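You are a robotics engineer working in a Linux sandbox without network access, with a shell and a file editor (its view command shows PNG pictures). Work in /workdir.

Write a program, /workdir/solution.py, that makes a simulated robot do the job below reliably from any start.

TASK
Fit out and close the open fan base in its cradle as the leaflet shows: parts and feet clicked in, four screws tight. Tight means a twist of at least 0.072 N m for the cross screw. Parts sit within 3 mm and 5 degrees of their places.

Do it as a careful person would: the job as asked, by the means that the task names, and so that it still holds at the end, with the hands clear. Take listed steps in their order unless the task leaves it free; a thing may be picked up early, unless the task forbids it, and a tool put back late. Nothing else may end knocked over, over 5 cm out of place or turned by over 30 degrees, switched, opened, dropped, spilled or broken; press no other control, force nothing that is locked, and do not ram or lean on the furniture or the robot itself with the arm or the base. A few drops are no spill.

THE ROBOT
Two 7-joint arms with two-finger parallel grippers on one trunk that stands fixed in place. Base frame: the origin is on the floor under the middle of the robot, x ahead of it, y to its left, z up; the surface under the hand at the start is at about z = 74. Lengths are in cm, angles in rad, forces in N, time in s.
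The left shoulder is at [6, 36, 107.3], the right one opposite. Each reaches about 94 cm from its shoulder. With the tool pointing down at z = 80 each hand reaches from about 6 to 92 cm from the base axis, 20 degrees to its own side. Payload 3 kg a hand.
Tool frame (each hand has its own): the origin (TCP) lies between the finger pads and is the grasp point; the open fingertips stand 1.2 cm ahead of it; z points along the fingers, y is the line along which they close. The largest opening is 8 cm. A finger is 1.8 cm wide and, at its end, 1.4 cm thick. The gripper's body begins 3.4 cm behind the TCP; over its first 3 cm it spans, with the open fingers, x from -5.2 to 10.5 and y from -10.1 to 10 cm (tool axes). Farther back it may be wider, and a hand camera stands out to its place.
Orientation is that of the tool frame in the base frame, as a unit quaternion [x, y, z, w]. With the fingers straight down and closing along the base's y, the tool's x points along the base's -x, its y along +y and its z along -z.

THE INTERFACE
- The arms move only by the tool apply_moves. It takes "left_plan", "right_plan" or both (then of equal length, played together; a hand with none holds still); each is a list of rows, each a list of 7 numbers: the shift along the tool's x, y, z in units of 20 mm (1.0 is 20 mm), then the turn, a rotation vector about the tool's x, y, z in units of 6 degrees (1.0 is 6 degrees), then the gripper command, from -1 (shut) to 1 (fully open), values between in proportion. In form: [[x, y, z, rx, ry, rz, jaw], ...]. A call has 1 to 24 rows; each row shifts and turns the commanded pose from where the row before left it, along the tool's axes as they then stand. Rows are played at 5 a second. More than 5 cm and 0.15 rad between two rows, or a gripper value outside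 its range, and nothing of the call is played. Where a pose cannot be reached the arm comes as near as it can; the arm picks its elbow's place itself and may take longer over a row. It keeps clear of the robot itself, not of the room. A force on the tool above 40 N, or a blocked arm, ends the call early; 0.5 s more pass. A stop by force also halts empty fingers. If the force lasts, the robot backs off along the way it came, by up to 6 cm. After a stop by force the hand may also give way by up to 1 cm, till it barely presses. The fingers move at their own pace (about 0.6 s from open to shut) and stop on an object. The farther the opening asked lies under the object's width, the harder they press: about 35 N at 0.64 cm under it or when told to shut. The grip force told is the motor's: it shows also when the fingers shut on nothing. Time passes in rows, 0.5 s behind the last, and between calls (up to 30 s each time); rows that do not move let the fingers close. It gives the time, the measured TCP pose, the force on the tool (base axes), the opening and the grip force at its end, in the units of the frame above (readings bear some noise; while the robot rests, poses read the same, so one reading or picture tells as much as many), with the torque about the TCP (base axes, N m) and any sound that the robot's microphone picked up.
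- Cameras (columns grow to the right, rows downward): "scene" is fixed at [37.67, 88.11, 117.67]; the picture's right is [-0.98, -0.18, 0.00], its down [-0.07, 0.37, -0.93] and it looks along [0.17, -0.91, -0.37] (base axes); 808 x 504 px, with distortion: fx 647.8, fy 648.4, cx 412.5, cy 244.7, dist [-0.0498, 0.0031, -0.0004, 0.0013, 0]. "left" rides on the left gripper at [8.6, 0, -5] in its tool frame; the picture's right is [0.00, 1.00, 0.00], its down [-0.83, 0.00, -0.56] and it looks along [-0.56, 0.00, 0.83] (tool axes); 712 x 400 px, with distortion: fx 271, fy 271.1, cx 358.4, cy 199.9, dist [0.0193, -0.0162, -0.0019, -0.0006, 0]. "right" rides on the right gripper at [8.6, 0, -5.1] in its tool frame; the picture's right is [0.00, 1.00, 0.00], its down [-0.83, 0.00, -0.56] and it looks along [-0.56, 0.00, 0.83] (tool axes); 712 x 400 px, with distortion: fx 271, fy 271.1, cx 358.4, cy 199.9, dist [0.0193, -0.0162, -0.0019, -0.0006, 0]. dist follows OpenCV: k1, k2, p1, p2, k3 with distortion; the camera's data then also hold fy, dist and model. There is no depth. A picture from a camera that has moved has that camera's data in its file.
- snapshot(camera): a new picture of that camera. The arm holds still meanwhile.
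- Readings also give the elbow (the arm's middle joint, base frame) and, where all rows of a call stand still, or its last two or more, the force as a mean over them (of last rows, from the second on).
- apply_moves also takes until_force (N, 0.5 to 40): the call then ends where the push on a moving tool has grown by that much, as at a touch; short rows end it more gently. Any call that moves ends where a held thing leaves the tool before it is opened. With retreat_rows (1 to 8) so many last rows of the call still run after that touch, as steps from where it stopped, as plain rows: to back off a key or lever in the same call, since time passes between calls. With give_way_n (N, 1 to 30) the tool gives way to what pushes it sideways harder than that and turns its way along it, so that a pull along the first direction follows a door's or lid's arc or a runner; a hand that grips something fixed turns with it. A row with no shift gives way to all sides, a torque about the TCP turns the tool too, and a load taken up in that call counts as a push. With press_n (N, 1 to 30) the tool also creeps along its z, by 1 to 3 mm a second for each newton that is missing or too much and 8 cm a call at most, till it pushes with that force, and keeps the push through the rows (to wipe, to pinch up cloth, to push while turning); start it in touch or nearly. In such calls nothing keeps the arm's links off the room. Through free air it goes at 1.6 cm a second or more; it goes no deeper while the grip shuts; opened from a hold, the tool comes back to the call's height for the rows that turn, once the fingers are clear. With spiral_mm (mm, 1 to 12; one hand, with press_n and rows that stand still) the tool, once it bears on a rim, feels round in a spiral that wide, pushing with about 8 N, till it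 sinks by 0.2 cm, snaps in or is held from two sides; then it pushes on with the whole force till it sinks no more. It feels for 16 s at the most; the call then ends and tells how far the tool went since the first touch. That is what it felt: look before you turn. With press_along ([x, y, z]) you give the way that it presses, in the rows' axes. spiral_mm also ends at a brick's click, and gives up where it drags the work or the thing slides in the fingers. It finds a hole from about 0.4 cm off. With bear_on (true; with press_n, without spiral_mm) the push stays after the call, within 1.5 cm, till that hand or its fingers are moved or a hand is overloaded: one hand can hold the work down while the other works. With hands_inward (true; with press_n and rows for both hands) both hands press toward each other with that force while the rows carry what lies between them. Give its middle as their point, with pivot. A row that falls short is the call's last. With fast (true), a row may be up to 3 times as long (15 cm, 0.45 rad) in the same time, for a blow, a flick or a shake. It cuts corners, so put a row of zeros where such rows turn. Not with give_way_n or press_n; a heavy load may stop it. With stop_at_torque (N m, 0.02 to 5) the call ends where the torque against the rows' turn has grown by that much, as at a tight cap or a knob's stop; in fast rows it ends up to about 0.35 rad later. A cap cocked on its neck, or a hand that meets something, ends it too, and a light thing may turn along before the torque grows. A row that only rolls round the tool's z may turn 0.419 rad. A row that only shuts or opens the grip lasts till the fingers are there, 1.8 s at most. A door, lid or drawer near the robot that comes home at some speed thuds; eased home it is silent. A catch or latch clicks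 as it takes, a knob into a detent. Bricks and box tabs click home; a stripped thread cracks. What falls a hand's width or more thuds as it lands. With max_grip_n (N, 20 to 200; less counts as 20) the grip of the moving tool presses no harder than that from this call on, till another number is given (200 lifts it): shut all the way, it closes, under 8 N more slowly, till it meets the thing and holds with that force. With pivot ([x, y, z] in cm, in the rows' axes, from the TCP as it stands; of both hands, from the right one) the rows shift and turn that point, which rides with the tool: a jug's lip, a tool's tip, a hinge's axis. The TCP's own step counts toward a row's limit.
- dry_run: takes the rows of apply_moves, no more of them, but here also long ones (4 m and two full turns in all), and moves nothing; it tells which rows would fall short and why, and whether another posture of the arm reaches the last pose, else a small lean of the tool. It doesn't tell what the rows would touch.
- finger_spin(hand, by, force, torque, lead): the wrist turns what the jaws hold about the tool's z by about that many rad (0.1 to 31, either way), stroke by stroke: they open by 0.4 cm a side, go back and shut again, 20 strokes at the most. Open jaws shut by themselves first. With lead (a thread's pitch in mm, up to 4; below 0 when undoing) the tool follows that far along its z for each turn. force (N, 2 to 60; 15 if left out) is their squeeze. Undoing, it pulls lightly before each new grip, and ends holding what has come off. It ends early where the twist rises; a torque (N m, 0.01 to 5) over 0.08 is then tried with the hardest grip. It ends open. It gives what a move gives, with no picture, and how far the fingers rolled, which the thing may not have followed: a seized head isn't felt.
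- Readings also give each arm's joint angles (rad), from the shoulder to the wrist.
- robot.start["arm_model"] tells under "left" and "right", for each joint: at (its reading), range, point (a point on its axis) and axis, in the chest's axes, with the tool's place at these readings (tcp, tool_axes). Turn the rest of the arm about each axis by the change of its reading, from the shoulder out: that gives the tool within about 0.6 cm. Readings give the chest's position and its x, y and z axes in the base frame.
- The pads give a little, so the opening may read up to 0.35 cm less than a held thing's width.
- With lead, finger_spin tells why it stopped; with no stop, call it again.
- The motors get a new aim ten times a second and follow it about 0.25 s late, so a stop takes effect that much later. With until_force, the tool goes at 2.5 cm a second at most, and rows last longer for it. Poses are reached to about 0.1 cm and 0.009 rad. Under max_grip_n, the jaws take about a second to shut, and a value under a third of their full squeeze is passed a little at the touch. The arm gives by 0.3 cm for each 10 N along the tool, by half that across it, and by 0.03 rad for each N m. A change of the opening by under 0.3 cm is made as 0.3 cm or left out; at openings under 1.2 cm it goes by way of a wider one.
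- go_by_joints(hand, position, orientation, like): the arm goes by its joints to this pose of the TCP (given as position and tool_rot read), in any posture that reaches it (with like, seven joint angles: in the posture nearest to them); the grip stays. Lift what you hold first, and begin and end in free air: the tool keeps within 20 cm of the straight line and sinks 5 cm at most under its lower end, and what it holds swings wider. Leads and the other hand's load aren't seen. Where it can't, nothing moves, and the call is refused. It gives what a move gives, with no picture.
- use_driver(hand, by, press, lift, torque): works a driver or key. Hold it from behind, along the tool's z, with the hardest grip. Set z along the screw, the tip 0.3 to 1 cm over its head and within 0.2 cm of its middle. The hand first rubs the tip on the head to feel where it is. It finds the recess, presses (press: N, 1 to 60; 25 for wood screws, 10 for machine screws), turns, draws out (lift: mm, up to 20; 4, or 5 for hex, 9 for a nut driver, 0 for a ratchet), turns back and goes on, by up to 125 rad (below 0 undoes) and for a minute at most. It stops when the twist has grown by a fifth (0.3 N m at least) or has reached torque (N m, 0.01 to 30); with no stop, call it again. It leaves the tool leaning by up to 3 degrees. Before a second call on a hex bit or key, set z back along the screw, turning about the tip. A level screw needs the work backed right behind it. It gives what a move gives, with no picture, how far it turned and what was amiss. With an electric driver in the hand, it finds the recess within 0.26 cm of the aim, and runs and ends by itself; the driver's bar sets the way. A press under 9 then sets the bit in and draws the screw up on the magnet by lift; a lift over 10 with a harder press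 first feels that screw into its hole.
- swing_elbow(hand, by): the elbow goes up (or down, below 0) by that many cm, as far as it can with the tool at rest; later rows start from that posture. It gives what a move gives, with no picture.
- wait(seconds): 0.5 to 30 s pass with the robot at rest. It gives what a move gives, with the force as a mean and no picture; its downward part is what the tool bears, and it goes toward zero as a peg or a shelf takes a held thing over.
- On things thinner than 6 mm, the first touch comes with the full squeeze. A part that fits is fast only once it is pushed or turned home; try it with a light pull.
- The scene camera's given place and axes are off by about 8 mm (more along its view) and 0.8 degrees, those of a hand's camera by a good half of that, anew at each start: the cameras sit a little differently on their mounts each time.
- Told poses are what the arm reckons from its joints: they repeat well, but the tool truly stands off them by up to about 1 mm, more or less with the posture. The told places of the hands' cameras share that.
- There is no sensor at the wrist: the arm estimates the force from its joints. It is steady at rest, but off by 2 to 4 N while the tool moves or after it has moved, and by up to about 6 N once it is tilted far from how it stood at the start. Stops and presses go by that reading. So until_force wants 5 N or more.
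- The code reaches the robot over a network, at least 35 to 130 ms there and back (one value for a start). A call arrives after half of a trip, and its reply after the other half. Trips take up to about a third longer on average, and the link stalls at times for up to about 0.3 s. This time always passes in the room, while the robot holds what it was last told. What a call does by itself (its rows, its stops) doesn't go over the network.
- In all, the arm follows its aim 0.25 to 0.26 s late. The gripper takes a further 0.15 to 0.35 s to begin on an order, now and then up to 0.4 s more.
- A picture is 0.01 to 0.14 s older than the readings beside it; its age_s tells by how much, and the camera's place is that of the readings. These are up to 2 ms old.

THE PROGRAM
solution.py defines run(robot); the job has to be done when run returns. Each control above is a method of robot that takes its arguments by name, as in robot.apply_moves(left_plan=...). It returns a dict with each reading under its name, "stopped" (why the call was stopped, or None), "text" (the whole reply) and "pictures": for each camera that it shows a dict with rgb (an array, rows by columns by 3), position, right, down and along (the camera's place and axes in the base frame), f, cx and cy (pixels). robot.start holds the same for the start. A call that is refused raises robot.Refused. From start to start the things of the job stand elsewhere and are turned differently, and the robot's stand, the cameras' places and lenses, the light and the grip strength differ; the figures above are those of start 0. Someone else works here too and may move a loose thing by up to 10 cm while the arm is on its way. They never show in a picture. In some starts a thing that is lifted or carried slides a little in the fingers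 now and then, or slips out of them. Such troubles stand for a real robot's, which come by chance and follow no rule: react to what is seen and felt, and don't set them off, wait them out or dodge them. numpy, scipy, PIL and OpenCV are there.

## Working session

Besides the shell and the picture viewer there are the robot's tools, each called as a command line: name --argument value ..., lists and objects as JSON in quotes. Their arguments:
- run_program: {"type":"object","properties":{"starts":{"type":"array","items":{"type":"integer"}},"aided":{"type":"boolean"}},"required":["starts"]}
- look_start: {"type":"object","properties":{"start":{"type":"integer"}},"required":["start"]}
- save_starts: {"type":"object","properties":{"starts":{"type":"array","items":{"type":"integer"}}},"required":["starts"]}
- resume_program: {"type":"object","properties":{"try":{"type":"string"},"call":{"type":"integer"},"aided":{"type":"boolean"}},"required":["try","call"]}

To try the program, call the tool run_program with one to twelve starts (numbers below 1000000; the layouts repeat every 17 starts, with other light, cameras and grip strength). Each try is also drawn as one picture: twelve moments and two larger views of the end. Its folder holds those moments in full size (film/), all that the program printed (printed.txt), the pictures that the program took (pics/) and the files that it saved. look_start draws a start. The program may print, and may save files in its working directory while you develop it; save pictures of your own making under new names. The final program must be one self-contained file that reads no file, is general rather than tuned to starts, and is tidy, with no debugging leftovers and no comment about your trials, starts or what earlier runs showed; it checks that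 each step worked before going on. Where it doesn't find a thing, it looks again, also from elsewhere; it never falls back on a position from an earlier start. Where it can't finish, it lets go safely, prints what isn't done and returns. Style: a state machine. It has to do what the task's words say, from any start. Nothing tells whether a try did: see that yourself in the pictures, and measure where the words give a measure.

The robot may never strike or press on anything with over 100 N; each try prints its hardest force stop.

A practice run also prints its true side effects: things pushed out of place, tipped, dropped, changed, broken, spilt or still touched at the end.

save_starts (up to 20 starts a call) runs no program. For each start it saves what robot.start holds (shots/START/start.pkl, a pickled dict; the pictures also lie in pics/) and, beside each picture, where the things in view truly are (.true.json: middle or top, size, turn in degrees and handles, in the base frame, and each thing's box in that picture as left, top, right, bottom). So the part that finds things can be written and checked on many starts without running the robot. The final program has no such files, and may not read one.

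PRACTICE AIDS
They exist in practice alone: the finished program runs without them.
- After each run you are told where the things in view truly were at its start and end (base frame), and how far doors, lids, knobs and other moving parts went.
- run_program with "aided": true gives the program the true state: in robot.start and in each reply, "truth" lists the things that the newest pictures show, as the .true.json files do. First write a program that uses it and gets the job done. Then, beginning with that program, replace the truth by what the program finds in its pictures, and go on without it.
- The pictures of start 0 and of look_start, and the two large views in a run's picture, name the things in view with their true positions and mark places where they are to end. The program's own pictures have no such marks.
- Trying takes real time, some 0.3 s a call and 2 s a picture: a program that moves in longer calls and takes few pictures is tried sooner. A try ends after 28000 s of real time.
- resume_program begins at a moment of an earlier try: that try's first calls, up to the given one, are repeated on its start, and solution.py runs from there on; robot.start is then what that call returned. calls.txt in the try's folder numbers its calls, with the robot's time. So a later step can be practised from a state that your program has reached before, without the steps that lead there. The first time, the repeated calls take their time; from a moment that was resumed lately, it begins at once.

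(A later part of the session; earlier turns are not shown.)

```bash
cd /workdir; ls dev dev/src; wc -l dev/src/*; cat dev/mk.sh dev/ed.py
```

```text
dev:
ba1.pkl
ba1.py
cal.pkl
cr0.pkl
e.py
e1.py
e10.py
e11.py
e2.py
e3.py
e4.py
e5.py
e6.py
e7.py
e8.py
e9.py
ed.py
geo.py
ins.py
ins2.py
l.sh
lay.py
lint.py
mk.sh
mont.py
off.py
p.py
par.sh
rec.py
src
t1.py
t10.py
t11.py
t12.py
t13.py
t14.py
t15.py
t16.py
t2.py
t20.py
t21.py
t22.py
t23.py
t24.py
t25.py
t26.py
t27.py
t28.py
t29.py
t3.py
t30.py
t31.py
t32.py
t33.py
t34.py
t35.py
t36.py
t37.py
t38.py
t39.py
t4.py
t40.py
t41.py
t42.py
t43.py
t44.py
t45.py
t46.py
t47.py
t48.py
t49.py
t5.py
t50.py
t51.py
t52.py
t53.py
t54.py
t55.py
t56.py
t57.py
t58.py
t59.py
t6.py
t60.py
t61.py
t62.py
t63.py
t64.py
t7.py
t8.py
t9.py
tw.py
two.sh
v.py
xlib.py

dev/src:
00_head.py
10_shapes.py
12_models.py
20_see.py
22_spots.py
24_fit.py
26_find.py
30_arm.py
40_plan.py
42_grasp.py
50_hands.py
60_job.py
   103 dev/src/00_head.py
    56 dev/src/10_shapes.py
    99 dev/src/12_models.py
   181 dev/src/20_see.py
    73 dev/src/22_spots.py
    55 dev/src/24_fit.py
   238 dev/src/26_find.py
   337 dev/src/30_arm.py
    62 dev/src/40_plan.py
   164 dev/src/42_grasp.py
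   286 dev/src/50_hands.py
   401 dev/src/60_job.py
  2055 total
#!/bin/bash
# mk.sh [final | RUNDIR CALL]
cd /workdir/dev
if [ "$1" = final ]; then cat src/*.py > ../solution.py; exit; fi
cat src/*.py rec.py > ../solution.py
if [ -n "$2" ]; then echo "RESUME=($2,'$(base64 -w0 ../runs/$1/state$2.pkl)','$(python -c "
import pickle,base64
s=pickle.load(open('/workdir/shots/0/start.pkl','rb'))
print(base64.b64encode(pickle.dumps({'arm_model':s['arm_model'],'chest position':s['chest position'],'pictures':{h:{'position':[0,0,0]} for h in('left','right')}})).decode())")')" >> ../solution.py; fi
python -c "exec(open('/workdir/solution.py').read())"
def edit(p,*pairs):
    p='/workdir/dev/src/'+p; s=open(p).read()
    for a,b in pairs:
        assert s.count(a)==1,(p,s.count(a),a); s=s.replace(a,b)
    open(p,'w').write(s)
def between(p,a,b,new):
    p='/workdir/dev/src/'+p; s=open(p).read(); i=s.index(a); j=s.index(b,i+1) if b else len(s)
    open(p,'w').write(s[:i]+new+s[j:])
```

```bash
cd /workdir; cat dev/src/60_job.py
```

```text
# ---------------------------------------------------------------------------------- the job

STOCK = {PLATE: 1, DRIVER: 1, CAPACITOR: 1, TERMINAL: 1, SWITCH: 1, FOOT: 3, SCREW: 4}
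# The parts in the leaflet's order: the mouth of each pocket, the yaws at which the part may sit
# in it, and the hand's yaw against the part that takes it by its narrow sides.
POCKETS = {CAPACITOR: ((0, 5.6, 77.8), [0], 90), SWITCH: ((0, -0.4, 77.8), [0, 180], 90),
           TERMINAL: ((0, -5.9, 77.8), [0, 180], 0)}
SCREW_LOOSE, SCREW_DOWN, FOOT_HOME = 79.9, 79.42, 80.4       # heights of their middles
HEAD_ABOVE_RIM, PITCH = 0.31, 0.08                           # of a seated screw; of its thread
TWIST = 0.2                                                  # N m, well above what is asked and the noise
MOST_FAILURES, MOST_STEPS = 6, 90


class Job(Bench):
    """The state machine. Each state does one step and checks it; next_state reads off what is left."""

    def __init__(self, robot):
        super().__init__(robot)
        self.tours = 0
        self.ruled_out = []                                  # sightings that a close look did not bear out
        self.screws = ['out'] * len(SCREW_HOLES)             # then 'loose', 'down' and 'tight'
        self.plate_home = self.driver_home = None            # where these were first taken from
        self.bad_spots = []                                  # where the screwdriver could not be turned in the fingers
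        self.failures = collections.Counter()                # of each state, in a row

    def lacking(self, shape):
        return STOCK[shape] - self.count(shape) - len(self.loose(shape))

    def next_step(self):
        """The leaflet's next step, and the shape of the loose thing that it needs."""
        for shape in POCKETS:
            if not self.count(shape):
                return self.fit_part, shape
        if not self.count(PLATE):
            raised = self.plate_home and any(plate.pose.p[2] > TABLE + 0.6 for plate in self.loose(PLATE))
            return self.restore_plate if raised else self.fit_plate, PLATE
        if 'loose' in self.screws:
            return self.run_down, None
        if 'out' in self.screws:
            return self.set_screw, SCREW
        if 'down' in self.screws:
            return (self.take_driver, DRIVER) if self.failures[self.tighten] < MOST_FAILURES else (None, None)
        if self.count(FOOT) < STOCK[FOOT]:
            return self.fit_foot, FOOT
        return None, None

    def next_state(self):
        (step, shape), arm = self.next_step(), self.carrier
        if not self.cradle:
            return self.find_cradle
        if arm and arm.load.shape is DRIVER:
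            x, y, z = arm.load.pose.inv()(PADS)
            firm = np.hypot(x, y) < 0.9 and 5 < z < 7.6 and arm.width > arm.pick.width - 0.2
            return self.tighten if step == self.take_driver and firm else self.return_driver
        if arm:
            return self.put_back
        if step and self.doubted:
            return self.check_neighbour
        if step and any(map(self.lacking, STOCK)) and (self.failures[self.search] < 3 or (shape and not self.loose(shape))):
            return self.search
        if self.blocker:
            return self.make_room
        return self.restore_driver if self.driver_astray() and self.failures[self.restore_driver] < 4 else step

    def find_cradle(self):
        cradle, score = find_cradle([arm.shoot() for arm in self.arms])
        if score < 0.45:
            for arm in self.arms:
                arm.go(np.array([55.0, 16 * arm.sign, arm.pos[2] + 2]))
            raise Trouble('the cradle was not seen')
        self.cradle = self.base = cradle

    def tour(self):
        """Both hands look over the bench, each time from a little elsewhere; at first this calibrates the cameras."""
        aside = ring(2.5 * min(self.tours, 1), 0, 5)[2 * self.tours % 5]
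        self.tours += 1
        views = []
        for arm in sorted(self.arms[::-1], key=lambda arm: arm.parked):
            own = [self.look(arm, *station(arm, self.cradle.moved(aside), *stop)) for stop in TOURS[arm.side]]
            if not arm.cradle:
                cradle, base, good = calibrate(arm, own, self.cradle)
                if good < 25:
                    arm.mount = Pose()
                    raise Trouble(f'the {arm.side} camera did not make out the cradle')
                self.cradle, self.base, arm.cradle = cradle, base, cradle
            views += own
        return views

    def search(self):
        """Looks for the things that lack: round the place where one was lost, else over the whole bench."""
        views, yaws = [], [70 * self.tours]
        for _ in range(0 if self.lost is None else 2):
            views += self.look_closely(self.lost + UP * (1 - self.ground().gap(self.lost)), self.ground(), 1.5, yaws)
        if not views or self.failures[self.search]:
            views += self.tour()
        views = [view.in_frame(view.arm.cradle @ self.cradle.inv()) for view in views]
        survey = Survey(views, self.cradle, self.ground([]), self.lost, HOLDER_TOP if self.tours == 1 else RIM_TOP)
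        for shape in filter(self.lacking, STOCK):
            decoys = 2 * [thing.pose.p for thing in self.ruled_out if thing.shape is shape]
            decoys += list(self.round_marks()) if shape is SCREW else []
            found = survey.find(shape, self.lacking(shape), self.support(shape), self.others(), decoys)
            for thing in found[:self.lacking(shape) + 5]:
                if self.lacking(shape) and not any(other.covers(thing.pose.p, 0.3) for other in self.others()):
                    self.ruled_out.append(thing)
                    if (thing.score > SURE and self.lost is None) or self.inspect(thing):
                        self.things.append(self.ruled_out.pop())
        if any(map(self.lacking, STOCK)):
            raise Trouble('not found: ' + ', '.join(shape.name for shape in filter(self.lacking, STOCK)))
        self.lost = None

    def check_neighbour(self):
        self.confirm(self.doubted.pop())

    def make_room(self):
        thing, self.blocker = self.blocker, None
        self.shift(self.confirm(thing))

    def put_back(self):
        arm = self.carrier
        racks = arm.load.shape is SCREW and arm.pick.lean is not None and not self.failures[self.put_back]
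        move = self.plan_racking([arm.pick], self.ground()) if racks else None
        if move:
            return self.rack(move)
        self.set_down(arm, arm.pick.pos, arm.pick.angles)

    def fit_part(self):
        shape = self.next_step()[1]
        place, yaws, spin = POCKETS[shape]
        part = self.fetch(shape)
        picks = [pick for pick in self.picks(part) if pick.spin % 180 == spin]
        move = plan_move(picks, self.ground_round(part), shape, self.base([place]) - 0.8 * UP, yaws, most_lean=33)
        if not move:
            return self.shift(part)
        arm, mouth = move.pick.arm, Pose(place, move.turn)
        self.measure_base(arm, move.angles)
        self.take(part, move.pick)
        for _ in range(3):
            arm.load = follow_load(arm.load, arm.pick.hold, self.sight(arm, self.base @ mouth, 1.2, 0.55))
            if self.offer(arm, self.base @ mouth) > 0.2:
                arm.push_home()
            if arm.clicked:
                self.fitted.append(Thing(shape, self.base.inv() @ arm.tool @ arm.load.pose))
                return arm.release()
            arm.rise(2.5)
            self.measure_base(arm, move.angles)
        raise Trouble(f'the {shape.name} did not click in')

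    def fit_plate(self):
        plate, lid = self.loose(PLATE)[0], Thing(PLATE, self.base)
        for thing in self.things:
            corners = thing.pose(thing.shape.corners)
            if thing.shape.small and (lid.covers(thing.pose.p, 0.4) or any(plate.covers(p, 0.6) for p in corners)):
                self.blocker = thing
                return
        self.confirm(plate)
        move = plan_move(self.picks(plate), self.ground_round(plate), PLATE, self.base([PLATE_TOP * UP]),
                         [self.base.yaw], most_lean=33)
        if not move:
            return self.shift(plate)
        arm, self.plate_home = move.pick.arm, self.plate_home or plate.pose
        self.measure_base(arm, move.angles)
        self.take(plate, move.pick)
        for nudge in NUDGES:
            arm.load = follow_load(arm.load, arm.pick.hold, self.sight(arm, self.base.moved(RIM_TOP * UP), 1.2, 0.0))
            if self.offer(arm, self.base.moved(RIM_TOP * UP), nudge) > 0.16:
                break
            arm.rise(1.0)
        self.let_go(arm)
        views = self.look_at_ends(arm, move.angles, 7, 13)
        seen = recheck(PLATE, views, self.things.pop().pose, (0.3, 0.3, 0.1, 1.5, 1.5, 2))
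        if seen.pose(PLATE_EDGE)[:, 2].max() > RIM_TOP + 0.02:
            self.things.append(seen)
            raise Trouble('the plate did not sink into the rim')
        self.base = Pose.level(*seen.pose.p[:2], seen.pose.yaw)
        self.fitted.append(Thing(PLATE, Pose(PLATE_TOP * UP)))

    def restore_plate(self):
        """Takes a plate that lies on the rim or the cradle back to the bench, so that the base can be seen again."""
        plate, home = self.fetch(PLATE), self.plate_home
        move = plan_move(self.picks(plate), self.ground_round(plate), PLATE, home([PLATE.tip]), [home.yaw], most_lean=33)
        if not move:
            self.blame_neighbour(plate)
        self.take(plate, move.pick)
        self.set_down(move.pick.arm, move.pos, move.angles)

    def fill_hole(self, shape, holes, height, most_lean, depth):
        """Brings a loose screw or foot into one of the plate's holes, or first into a better lie."""
        thing = self.fetch(shape)
        tips = self.base(self.free_holes(holes) * [1, 1, 0] + height * UP + shape.tip)
        move = plan_move(self.picks(thing), self.ground_round(thing), shape, tips, most_lean=most_lean)
        if not move:
            return self.shift(thing)
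        index = apart(self.base(holes), move.spot).argmin()
        self.take(thing, move.pick)
        self.stick_in(move.pick.arm, holes[index] + PLATE_TOP * UP, move.turn, depth)
        self.fitted.append(Thing(shape, Pose(holes[index] + height * UP)))
        if shape is SCREW:
            self.screws[index] = 'loose'
        move.pick.arm.release()

    def set_screw(self):
        self.fill_hole(SCREW, SCREW_HOLES, SCREW_LOOSE, 30, 0.33)

    def fit_foot(self):
        self.fill_hole(FOOT, FOOT_HOLES, FOOT_HOME, 24, 0.12)

    def find_head(self, view, index, height):
        """The middle of a screw that stands in its hole."""
        self.track_base([view])
        expected = self.base @ Pose(SCREW_HOLES[index] + height * UP)
        seen = recheck(SCREW_HEAD, [view], expected, (0.12, 0.12, 0.01, 0.1, 0.1, 0.1))
        return seen.pose.p if seen.score > 0.3 else expected.p

    def run_down(self):
        """Spins a loose screw down with the fingertips, which ride just above the rim, and feels how high it stands."""
        index, screw = self.screws.index('loose'), self.fitted[-1]
        pos = self.base(SCREW_HOLES[index] + (RIM_TOP + 3.7) * UP)
        arm = max(self.arms, key=lambda arm: min(arm.posture(pos, np.zeros(3))[0], 3) - arm.parked)
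        self.travel(arm, pos, np.zeros(3), 1.8)
        head = self.find_head(arm.shoot(), index, screw.pose.p[2])
        arm.settle(at_height(head, RIM_TOP + 2.4), arm.angles)
        arm.touch(1.8)
        rim = arm.tool.p[2]
        start = heading(pos - arm.shoulder) + arm.twist_range.mean() + STROKE / 2
        for _ in range(3):
            arm.settle(at_height(head, rim + 0.14), arm.angles * [1, 0, 0])
            for _ in range(int(np.clip((screw.pose.p[2] - SCREW_DOWN) / PITCH * 360 / STROKE + 1, 2, 9))):
                if not arm.stroke(start):
                    break
            arm.rise(1.2)
            arm.go(arm.pos, np.zeros(3))
            arm.grip(0.0)
            arm.touch(1.6)
            proud = arm.tool.p[2] - rim - HEAD_ABOVE_RIM
            screw.pose = Pose(SCREW_HOLES[index] + (SCREW_DOWN + max(proud, 0)) * UP)
            arm.rise(1.2)
            if proud < -0.22:
                self.screws[index], self.lost = 'out', head
                self.fitted.remove(screw)
                raise Trouble('a screw has left its hole')
            if proud < 0.05:
                self.screws[index] = 'down'
                return
            arm.grip(1.8)
        raise Trouble('a screw did not go down')

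    def show_driver(self, arm, tip, yaw):
        """Holds the screwdriver upright with its tip at a point, and sees how it sits in the fingers."""
        angles = np.array([yaw, arm.lean, 0])
        view = self.look(arm, tip - hand_rot(angles) @ arm.load.pose(DRIVER.tip), angles)
        arm.load = follow_driver(arm.load, view)
        if arm.load.score < 0.3:
            raise Trouble('the screwdriver was not made out in the fingers')
        return view

    def swivel(self, arm, lean):
        """Lets a wall hold the screwdriver's tip, and turns the hand about its pads to another pitch."""
        spot, yaw = plan_swivel(arm, self.cradle, self.ground(), self.things, lean, self.bad_spots)
        self.bad_spots.append(spot)
        self.show_driver(arm, spot + 3.5 * UP, yaw)
        if abs(arm.lean - arm.angles[1]) > 12:
            return
        angles = np.array([yaw, arm.lean, 0])
        pos = spot + BIT_POINT * UP - hand_rot(angles) @ arm.load.pose(DRIVER.tip)
        arm.go(pos + 3 * UP, angles, step=2.0)
        if not arm.touch(4.2) or arm.pos[2] > pos[2] + 0.9:
            raise Trouble('the screwdriver did not meet the bench')
        toward = rot('Z', yaw) @ [np.sign(lean - arm.lean), 0, 0]
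        pads = arm.tool(PADS) + 0.3 * UP + toward
        steps = lattice([yaw], span(arm.lean, lean, 3), [0])
        arm.go(arm.pos + 0.3 * UP)
        arm.follow([(pads - hand_rot(step) @ PADS, step) for step in steps], step=0.4)
        arm.load.pose = Pose(PADS, rot('Y', lean - arm.lean)) @ Pose(-PADS) @ arm.load.pose
        arm.rise(3.0)
        self.show_driver(arm, arm.tip, yaw)
        if abs(arm.lean - lean) > 8:
            raise Trouble('the screwdriver did not turn in the fingers')
        self.bad_spots.pop()

    def take_driver(self):
        driver = self.fetch(DRIVER)
        above = self.base(SCREW_HOLES + (PLATE_TOP + 20) * UP)
        picks = self.picks(driver, arms=[arm for arm in self.arms if arm.posture(above, np.zeros(3))[0].min() > 0.5])
        if not picks:
            self.blame_neighbour(driver)
        pick = min(picks, key=lambda pick: pick.cost + abs(pick.lean) / 60 + (pick.lean > 0))
        self.take(driver, pick)
        self.driver_home = self.driver_home or driver.pose

    def tighten(self):
        """Sets the bit on a seated screw and turns till it has dropped into the cross and the twist has risen."""
        arm, index, retry = self.carrier, self.screws.index('down'), self.failures[self.tighten] % 3
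        if abs(arm.lean) > 8:
            return self.swivel(arm, 0)
        hole = self.base(SCREW_HOLES[index] + PLATE_TOP * UP)
        yaw = heading(hole - arm.shoulder) + arm.twist_range.mean() + 110 - 20 * retry
        spots, clutter = self.plain_spots(hole, yaw, 1.0)
        view = self.show_driver(arm, spots[clutter.argmin()] + rot('Z', yaw) @ [-1.0, 0, 2.8], yaw)
        if abs(arm.lean) > 8:
            return
        bit = recheck(BIT, [view.in_frame(view.tool)], arm.load.pose, (0.35, 0.1, 0.01, 0.01, 0.01, 0.01))
        off = (bit.pose.p - arm.load.pose.p) * [(0.6, 0.2, 1.0)[retry], 1, 0] * (bit.score > 0.25)
        aim = self.find_head(view, index, SCREW_DOWN) + 2.1 * UP - arm.tool.R @ off
        arm.settle(*arm.placing(Pose(aim, rot('Z', (arm.tool @ arm.load.pose).yaw))))
        if not arm.touch(2.2, force=5):
            raise Trouble('the screwdriver did not meet a screw')
        twists, idle, tip = [0.0] * 3, np.mean(arm.idle_twists[-16:]), (arm.load.pose(DRIVER.tip) + off).tolist()
        while np.mean(twists[-3:]) < TWIST and arm.posture(arm.pos, arm.angles)[1] > 12 and len(twists) < 36:
            arm.press(9, 2, turn=-3 * arm.tool.R[2], pivot=tip)
            twists.append(arm.read('moment')[2] - idle)
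        arm.press(5, 2, turn=3.5 * arm.tool.R[2], pivot=tip)
        arm.rise(3.0, step=1.0)
        if np.mean(twists[-3:]) < TWIST:
            raise Trouble('the screwdriver did not get a screw tight')
        self.screws[index] = 'tight'

    def driver_astray(self):
        ends = [DRIVER.tip, -DRIVER.tip]
        return self.driver_home and any(apart(d.pose(ends), self.driver_home(ends)).max() > 3.2 for d in self.loose(DRIVER))

    def way_home(self, pick, ground):
        """The cost and the hand's pose for laying the screwdriver in its place as some grasp holds it."""
        shifts = lattice([0], span(-1.5, 1.5, 0.5), [0])
        side = np.sign(pick.lean)
        angles = [heading(side * self.driver_home.R[:, 2]), pick.lean - side * self.driver_home.tilt, 0]
        pos = self.driver_home.p + shifts - hand_rot(angles) @ pick.hold.p
        angles = pick.arm.unwound(pos, np.tile(angles, (len(pos), 1)))
        cost = np.minimum(pose_cost(pick.arm, ground, pos, angles, pick.opening), 99) + apart(shifts, 0) / 4
        return cost.min(), pos[cost.argmin()], angles[cost.argmin()]

    def return_driver(self):
        """Lays the screwdriver down where it was, tip first."""
        arm = self.carrier
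        side = np.sign(arm.pick.lean)
        if not -5 < side * (arm.pick.lean - arm.lean) < 18:
            return self.swivel(arm, arm.pick.lean - 10 * side)
        self.set_down(arm, *self.way_home(arm.pick, self.ground())[1:])
        self.confirm(self.things[-1])

    def restore_driver(self):
        """Takes a screwdriver that has fallen or rolled back to its place, by any part of its handle."""
        driver = self.fetch(DRIVER)
        ground = self.ground_round(driver)
        picks = self.weighed([pick._replace(cost=pick.cost + down / 2, hold=pick.hold @ Pose(down * UP))
                              for arm in self.arms for down in (0, 1.5, 3)
                              for pick in plan_picks(arm, ground, Thing(DRIVER, driver.pose @ Pose(-down * UP)), False)])
        if not picks:
            self.blame_neighbour(driver)
        self.take(driver, min(picks, key=lambda pick: pick.cost + self.way_home(pick, ground)[0]))
        self.return_driver()
        if self.driver_astray():
            raise Trouble('the screwdriver is not back in its place')

    def recover(self, trouble):
        """Frees the hands after a failed step."""
        for arm in self.arms:
            if isinstance(trouble, Slip) and arm.load:
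                self.lost, arm.load = arm.tool(arm.load.pose.p), None
            if not arm.parked:
                arm.sync()
                if not arm.load and arm.jaw == 0:
                    arm.grip(arm.width + 1.2)
                arm.rise(2.0)

    def attempt(self, action, *arguments):
        """Runs an action. Gives the trouble that it met, if any."""
        try:
            action(*arguments)
        except (Trouble, self.robot.Refused) as trouble:
            print(f'{action.__name__}: {trouble}')
            return trouble
        return None

    def report(self):
        left = [f'the {shape.name} is not in' for shape in [*POCKETS, PLATE] if not self.count(shape)]
        left += [f'a screw is {stage}, not tight' for stage in self.screws if stage != 'tight']
        left += ['a foot is not in'] * (STOCK[FOOT] - self.count(FOOT))
        left += ['the screwdriver is not back in its place'] * bool(self.driver_astray() or self.lacking(DRIVER))
        print('Not done: ' + '; '.join(left) if left else 'Done: parts, plate and feet are in and the screws are tight.')

    def run(self):
        for _ in range(MOST_STEPS):
            state = self.next_state()
            if state is None or self.failures[state] >= MOST_FAILURES:
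                break
            trouble = self.attempt(state)
            self.failures[state] = self.failures[state] + 1 if trouble else 0
            if trouble:
                self.attempt(self.recover, trouble)
        arm = self.carrier
        if arm:
            self.attempt(self.set_down, arm, arm.pick.pos, arm.pick.angles)
        for arm in self.arms if self.cradle else ():
            self.attempt(self.park, arm)
        self.report()


def run(robot):
    Job(robot).run()
```

```bash
cd /workdir; cat dev/src/50_hands.py
```

```text
# ---------------------------------------------------------------------------------- handling

NUDGES = np.vstack([np.zeros((2, 3)), ring(0.13, 0, 6)[[0, 3, 1, 4, 2, 5]], ring(0.25, 0, 2)])


class Bench:
    """What is known of the bench, and the ways of looking at and handling the things on it."""

    def __init__(self, robot):
        self.robot = robot
        self.arms = [Arm(robot, 'left'), Arm(robot, 'right')]
        self.cradle = self.base = None
        self.things = []                       # loose on the bench
        self.fitted = []                       # in the base, with poses in its frame
        self.lost = None                       # where a thing went missing
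        self.blocker = None                    # a thing that has to be moved out of the way
        self.doubted = []                      # things that may no longer be where they were seen
        self.misses = []                       # grasps that failed
        self.maps = {}

    @property
    def carrier(self):
        return next((arm for arm in self.arms if arm.load), None)

    def count(self, shape):
        return sum(thing.shape is shape for thing in self.fitted)

    def loose(self, shape):
        return [thing for thing in self.things if thing.shape is shape]

    def others(self, thing=None):
        """The other things, loose or fitted, but for the plate."""
        placed = [Thing(part.shape, self.base @ part.pose) for part in self.fitted]
        return [other for other in self.things + placed if other is not thing and other.shape is not PLATE]

    def free_holes(self, holes):
        free = [all(apart(part.pose.p, hole) > 1 for part in self.fitted) for hole in holes]
        return holes[free] + PLATE_TOP * UP

    def round_marks(self):
        return np.vstack([self.base(PLATE_HOLES), self.cradle(np.vstack([DOTS, SCREW_RACK, FOOT_RACK])),
                          *(plate.pose(PLATE_HOLES) for plate in self.loose(PLATE))])

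    def ground(self, things=None):
        things = self.things if things is None else things
        key = self.cradle, self.base, *(thing.pose for thing in things + self.fitted)
        if key not in self.maps:
            solids = [s for thing in things for s in thing.solids]
            solids += [self.base(s) for part in self.fitted for s in part.solids]
            self.maps = dict(list(self.maps.items())[-3:])
            self.maps[key] = Ground(self.cradle, self.count(PLATE), solids)
        return self.maps[key]

    def ground_round(self, thing):
        return self.ground([other for other in self.things if other is not thing])

    def support(self, shape):
        """What a thing of this shape may lie on."""
        return Ground(self.cradle, closed=True) if shape is PLATE else self.ground(self.loose(PLATE))

    def park(self, arm):
        if not arm.parked:
            arm.follow(arm.route(self.ground(), arm.rest, np.zeros(3), arm.jaw))
            arm.raise_elbow()
            arm.parked = True

    def travel(self, arm, pos, angles, opening=0.0):
        """Only one arm is over the bench at a time."""
        self.park(self.arms[arm is self.arms[0]])
        arm.parked, self.cradle = False, arm.cradle or self.cradle
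        via = detour(self.cradle, arm.pos, pos) if arm.load and arm.load.shape.small else ()
        arm.follow(arm.route(self.ground(), pos, angles, opening, via), opening=opening)

    def look(self, arm, pos, angles):
        self.travel(arm, pos, angles, 0.0 if arm.load else 8.0)
        return arm.shoot()

    def look_down_at(self, arm, point, angles, distance):
        pos = within_reach(arm, point - sight_line(angles, 0, -15) * distance - hand_rot(angles) @ CAMERA.p, angles)
        free = arm.headroom(self.ground(), pos, angles, 0.0 if arm.load else 8.0)
        return self.look(arm, pos + UP * max(0, 1 - free), angles)

    def look_closely(self, point, ground, zoom, used_yaws):
        """Pictures of a place from a side that has not been used yet; none if no hand gets there."""
        plans = [plan_looks(arm, ground, point, zoom, used_yaws) for arm in self.arms]
        cost, arm, stations, angles = min(plans, key=lambda plan: plan[0])
        used_yaws.append(angles[0])
        views = [self.look(arm, pos, angles) for pos in stations if cost < np.inf]
        for view in views:
            view.ground = ground
        return views

    def inspect(self, thing):
        """Measures a thing from close by, from a second side if need be. False if it is not there."""
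        shape, yaws, first = thing.shape, [], None
        for _ in range(2):
            views = self.look_closely(thing.pose.p, self.ground_round(thing), 1 if shape.small else 1.7, yaws)
            if not views:
                break
            seen = identify(shape, views, self.support(shape), thing.pose.p, self.others(thing))
            again = first and abs(wrap(yaws[1] - yaws[0])) > 50 and np.linalg.norm(first.pose.p - seen.pose.p) < 0.4
            if seen.score > SEEN or (again and seen.score + first.score > 0.7):
                thing.pose = Pose(seen.pose.p, rot('Z', seen.pose.yaw)) if seen.pose.tilt < 6 else seen.pose
                return True
            if seen.score < 0.3:
                break
            first = seen
        return False

    def confirm(self, thing):
        if not self.inspect(thing):
            self.things.remove(thing)
            self.lost = thing.pose.p
            raise Trouble(f'the {thing.shape.name} is not where it was')
        return thing

    def fetch(self, shape):
        """The handiest loose thing of a shape, freshly measured."""
        arm = min(self.arms, key=lambda arm: arm.parked)
        return self.confirm(min(self.loose(shape), key=lambda thing: thing.pose.tilt + apart(thing.pose.p, arm.shoulder)))

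    def track_base(self, views):
        """The base has play in its cradle: finds it anew by its open holes. Gives how many were seen."""
        kind, holes = ('eye', self.free_holes(PLATE_HOLES)) if self.count(PLATE) else ('boss', BOSSES)
        sightings = find_spots(views, kind, self.base, holes, 0.9)
        change, good = solve(lambda x: misses(sightings, slid(self.base, *x[:3]).moved(x[3] * UP)),
                             np.array([0.3, 0.3, 0.03, 0.02]))
        self.base = slid(self.base, *change[:3])
        return good

    def look_at_ends(self, arm, angles, reach, distance):
        ends = sorted(self.base([(0, reach, RIM_TOP), (0, -reach, RIM_TOP)]), key=lambda end: apart(end, arm.pos))
        return [self.look_down_at(arm, end, angles, distance) for end in ends]

    def measure_base(self, arm, angles):
        if not any(self.track_base(self.look_at_ends(arm, angles, 9.8, distance)) >= 3 for distance in (10.5, 14)):
            raise Trouble('the bosses of the base were not seen')

    def picks(self, thing, upright=True, arms=None):
        """The ways to take a thing. Those that are like a failed one cost more."""
        ground = self.ground_round(thing)
        return self.weighed([pick for arm in arms or self.arms for pick in plan_picks(arm, ground, thing, upright)])

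    def weighed(self, picks):
        def alike(one, other):
            return apart(one.pos, other.pos) < 1.5 and abs(wrap(one.angles[0] - other.angles[0], 180)) < 35
        return [pick._replace(cost=pick.cost + 3 * sum(alike(pick, miss) for miss in self.misses)) for pick in picks]

    def take(self, thing, pick):
        arm, shape, pose = pick.arm, thing.shape, thing.pose
        self.misses.append(pick)
        self.travel(arm, pick.pos + 2.5 * UP, pick.angles, pick.opening)
        view = arm.shoot()
        view.ground = self.ground_round(thing)
        if view.shows(pose(shape.points)).mean() > 0.6:
            seen = recheck(shape, [view], pose, (0.12, 0.12, 0.01, 0.05, 0.05, 0.5))
            if seen.score < 0.25:
                raise Trouble(f'the {shape.name} has moved')
            pose = seen.pose if seen.score > SEEN else pose
        tool = pose @ pick.hold.inv()
        arm.settle(tool.p + 2.5 * UP, hand_angles(tool.R, pick.angles[0]))
        arm.touch(2.5, force=8)
        if arm.tool.p[2] > tool.p[2] + 0.3:
            self.doubted = [other for other in self.things if other is not thing and other.covers(pose.p, 13)]
            raise Trouble(f'the fingers met something on their way to the {shape.name}')
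        if arm.tool.p[2] > tool.p[2] + 0.15:
            arm.go(at_height(arm.pos, arm.tool.p[2] + 0.05))
        off = tool.R.T @ (tool.p - arm.tool.p)
        arm.grip(max(pick.width + 0.3, 1.3), max(pick.width - 0.1, 1.3), 0.0)
        if arm.width < 0.3 or (pick.lean is not None and abs(arm.width - pick.width) > 0.15 + 0.06 * pick.width):
            arm.grip(pick.opening)
            raise Trouble(f'the fingers did not get hold of the {shape.name}')
        self.misses.pop()
        self.things.remove(thing)
        arm.pick, arm.load = pick._replace(width=arm.width), Thing(shape, pick.hold.moved(off * [1, 0, 1]))
        arm.rise(1.5, step=0.5)

    def let_go(self, arm):
        self.things.append(Thing(arm.load.shape, arm.tool @ arm.load.pose))
        arm.release()

    def set_down(self, arm, pos, angles):
        """Lowers the load till it bears. A screwdriver that meets the bench tip first turns in the fingers."""
        lowest = (Pose(pos, hand_rot(angles)) @ arm.load.pose)(arm.load.shape.corners)[:, 2].min()
        height = (1.5 if arm.load.shape.small else 2.5) + max(0, TABLE - lowest)
        self.travel(arm, pos + height * UP, angles)
        arm.touch(height + 1.0, force=11 if arm.load.shape is DRIVER else 6)
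        self.let_go(arm)

    def sight(self, arm, mouth, height, back):
        """A picture with the load held above and behind an opening."""
        pos, angles = arm.placing(mouth)
        pos = pos + rot('Z', angles[0]) @ [back, 0, height]
        return self.look(arm, pos + UP * max(0, 0.2 - self.ground().room(pos, angles, arm.width)), angles)

    def offer(self, arm, mouth, nudge=(0, 0, 0)):
        """Lowers the load's tip into an opening till it touches. Gives how deep it went.

        The mouth is the pose of the tip at the opening's top.
        """
        pos, angles = arm.placing(mouth)
        arm.settle(pos + 0.35 * UP + rot('Z', angles[0]) @ nudge, angles)
        arm.touch(1.6)
        return mouth.p[2] - arm.tip[2]

    def plain_spots(self, hole, yaw, radius):
        """Spots round a hole, and how cluttered each is, with the strip behind it as a hand at some yaw sees it."""
        spots = hole + np.vstack([ring(distance, 0, 16) for distance in (1.5, 2.5, 3.5)])
        ahead = rot('Z', yaw)[:, 0]
        patches = spots[:, None] + np.vstack([ring(0.3, 0, 12), ring(radius, 0, 24), ring(0.6, 0, 6) + ahead,
                                              ring(0.6, 0, 6) + 2 * ahead])
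        uneven = np.abs(self.ground().gap(patches)) > 0.05
        marked = apart(patches[:, :, None], self.round_marks()).min(-1) < 0.7
        return spots, np.mean(uneven | marked, axis=1) + apart(spots, hole) / 100

    def probe(self, arm, mouth):
        """Learns how the load sits in the fingers: its tip touches a plain spot, and is then looked at against it."""
        pos, angles = arm.placing(mouth)
        spots, clutter = self.plain_spots(mouth.p, angles[0], 0.5 + arm.load.shape.width / 2)
        places = pos + spots - mouth.p
        cost = clutter + ramp(self.ground().room(places, angles, arm.width, 1), 0.5, -0.5)
        self.travel(arm, places[cost.argmin()] + UP, angles)
        if not arm.touch(1.8, force=5):
            raise Trouble(f'the {arm.load.shape.name} sits too deep in the fingers')
        arm.tip_is_at(mouth.p[2])
        arm.rise(0.6)
        arm.load = follow_load(arm.load, arm.pick.hold, arm.shoot(), height_known=True)

    def stick_in(self, arm, hole, turn, depth):
        """Puts a screw or a foot into a hole of the plate or the rack. A foot has to click."""
        in_plate, pushes = hole[2] > HOLDER_TOP, 0

        def expected():
            return Pose((self.base if in_plate else arm.cradle)(hole), turn)
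        for nudge in NUDGES:
            self.probe(arm, expected())
            view = self.sight(arm, expected(), 0.5, 0.55 + arm.load.shape.width / 2)
            if in_plate:
                self.track_base([view])
            seen = find_spot(view, 'eye' if in_plate else 'hole', Pose(), expected().p, 0.45)
            sunk = self.offer(arm, expected() if seen is None else Pose(seen, turn), nudge)
            if sunk > depth and arm.load.shape is FOOT:
                arm.push_home()
                pushes += 1
            if arm.clicked or (sunk > depth and arm.load.shape is SCREW):
                return
            arm.rise(1.6)
            if pushes == 2:
                break
        raise Trouble(f'the {arm.load.shape.name} did not go into its hole')

    def plan_racking(self, picks, ground, thing=None):
        """A way to stand a screw in a free hole of the rack, or None."""
        free = [hole for hole in self.cradle(SCREW_RACK)
                if all(apart(hole, other.pose.p) > (0.5 if other is thing else 2.5) for other in self.things)]
        return plan_move(picks, ground, SCREW, np.array(free) - 0.2 * UP, most_lean=66) if free else None

    def rack(self, move):
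        hole = SCREW_RACK[apart(self.cradle(SCREW_RACK), move.spot).argmin()]
        self.stick_in(move.pick.arm, hole, move.turn, 0.15)
        self.things.append(Thing(SCREW, Pose(self.cradle(hole) + 0.1 * UP)))
        move.pick.arm.release()

    def shift(self, thing):
        """Moves a thing to where it is out of the way and easier to take, and turns it toward upright."""
        ground = self.ground_round(thing)
        move = self.plan_racking(self.picks(thing), ground, thing) if thing.shape is SCREW else None
        if move:
            self.take(thing, move.pick)
            return self.rack(move)
        picks = self.picks(thing, thing.pose.tilt < 6)
        if thing.shape.small:
            picks += self.weighed([pick for arm in self.arms for pick in plan_scoops(arm, ground, thing)])
        move = plan_move(picks, ground, thing.shape, free_spots(self.cradle, ground, thing))
        if move:
            self.take(thing, move.pick)
            return self.set_down(move.pick.arm, move.pos, move.angles)
        self.blame_neighbour(thing)

    def blame_neighbour(self, thing):
        near = [other for other in self.things
                if other is not thing and other.shape.small and apart(other.pose.p, thing.pose.p) < 12]
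        self.blocker = min(near, key=lambda other: apart(other.pose.p, thing.pose.p), default=None)
        raise Trouble(f'no hand can take the {thing.shape.name}')
```

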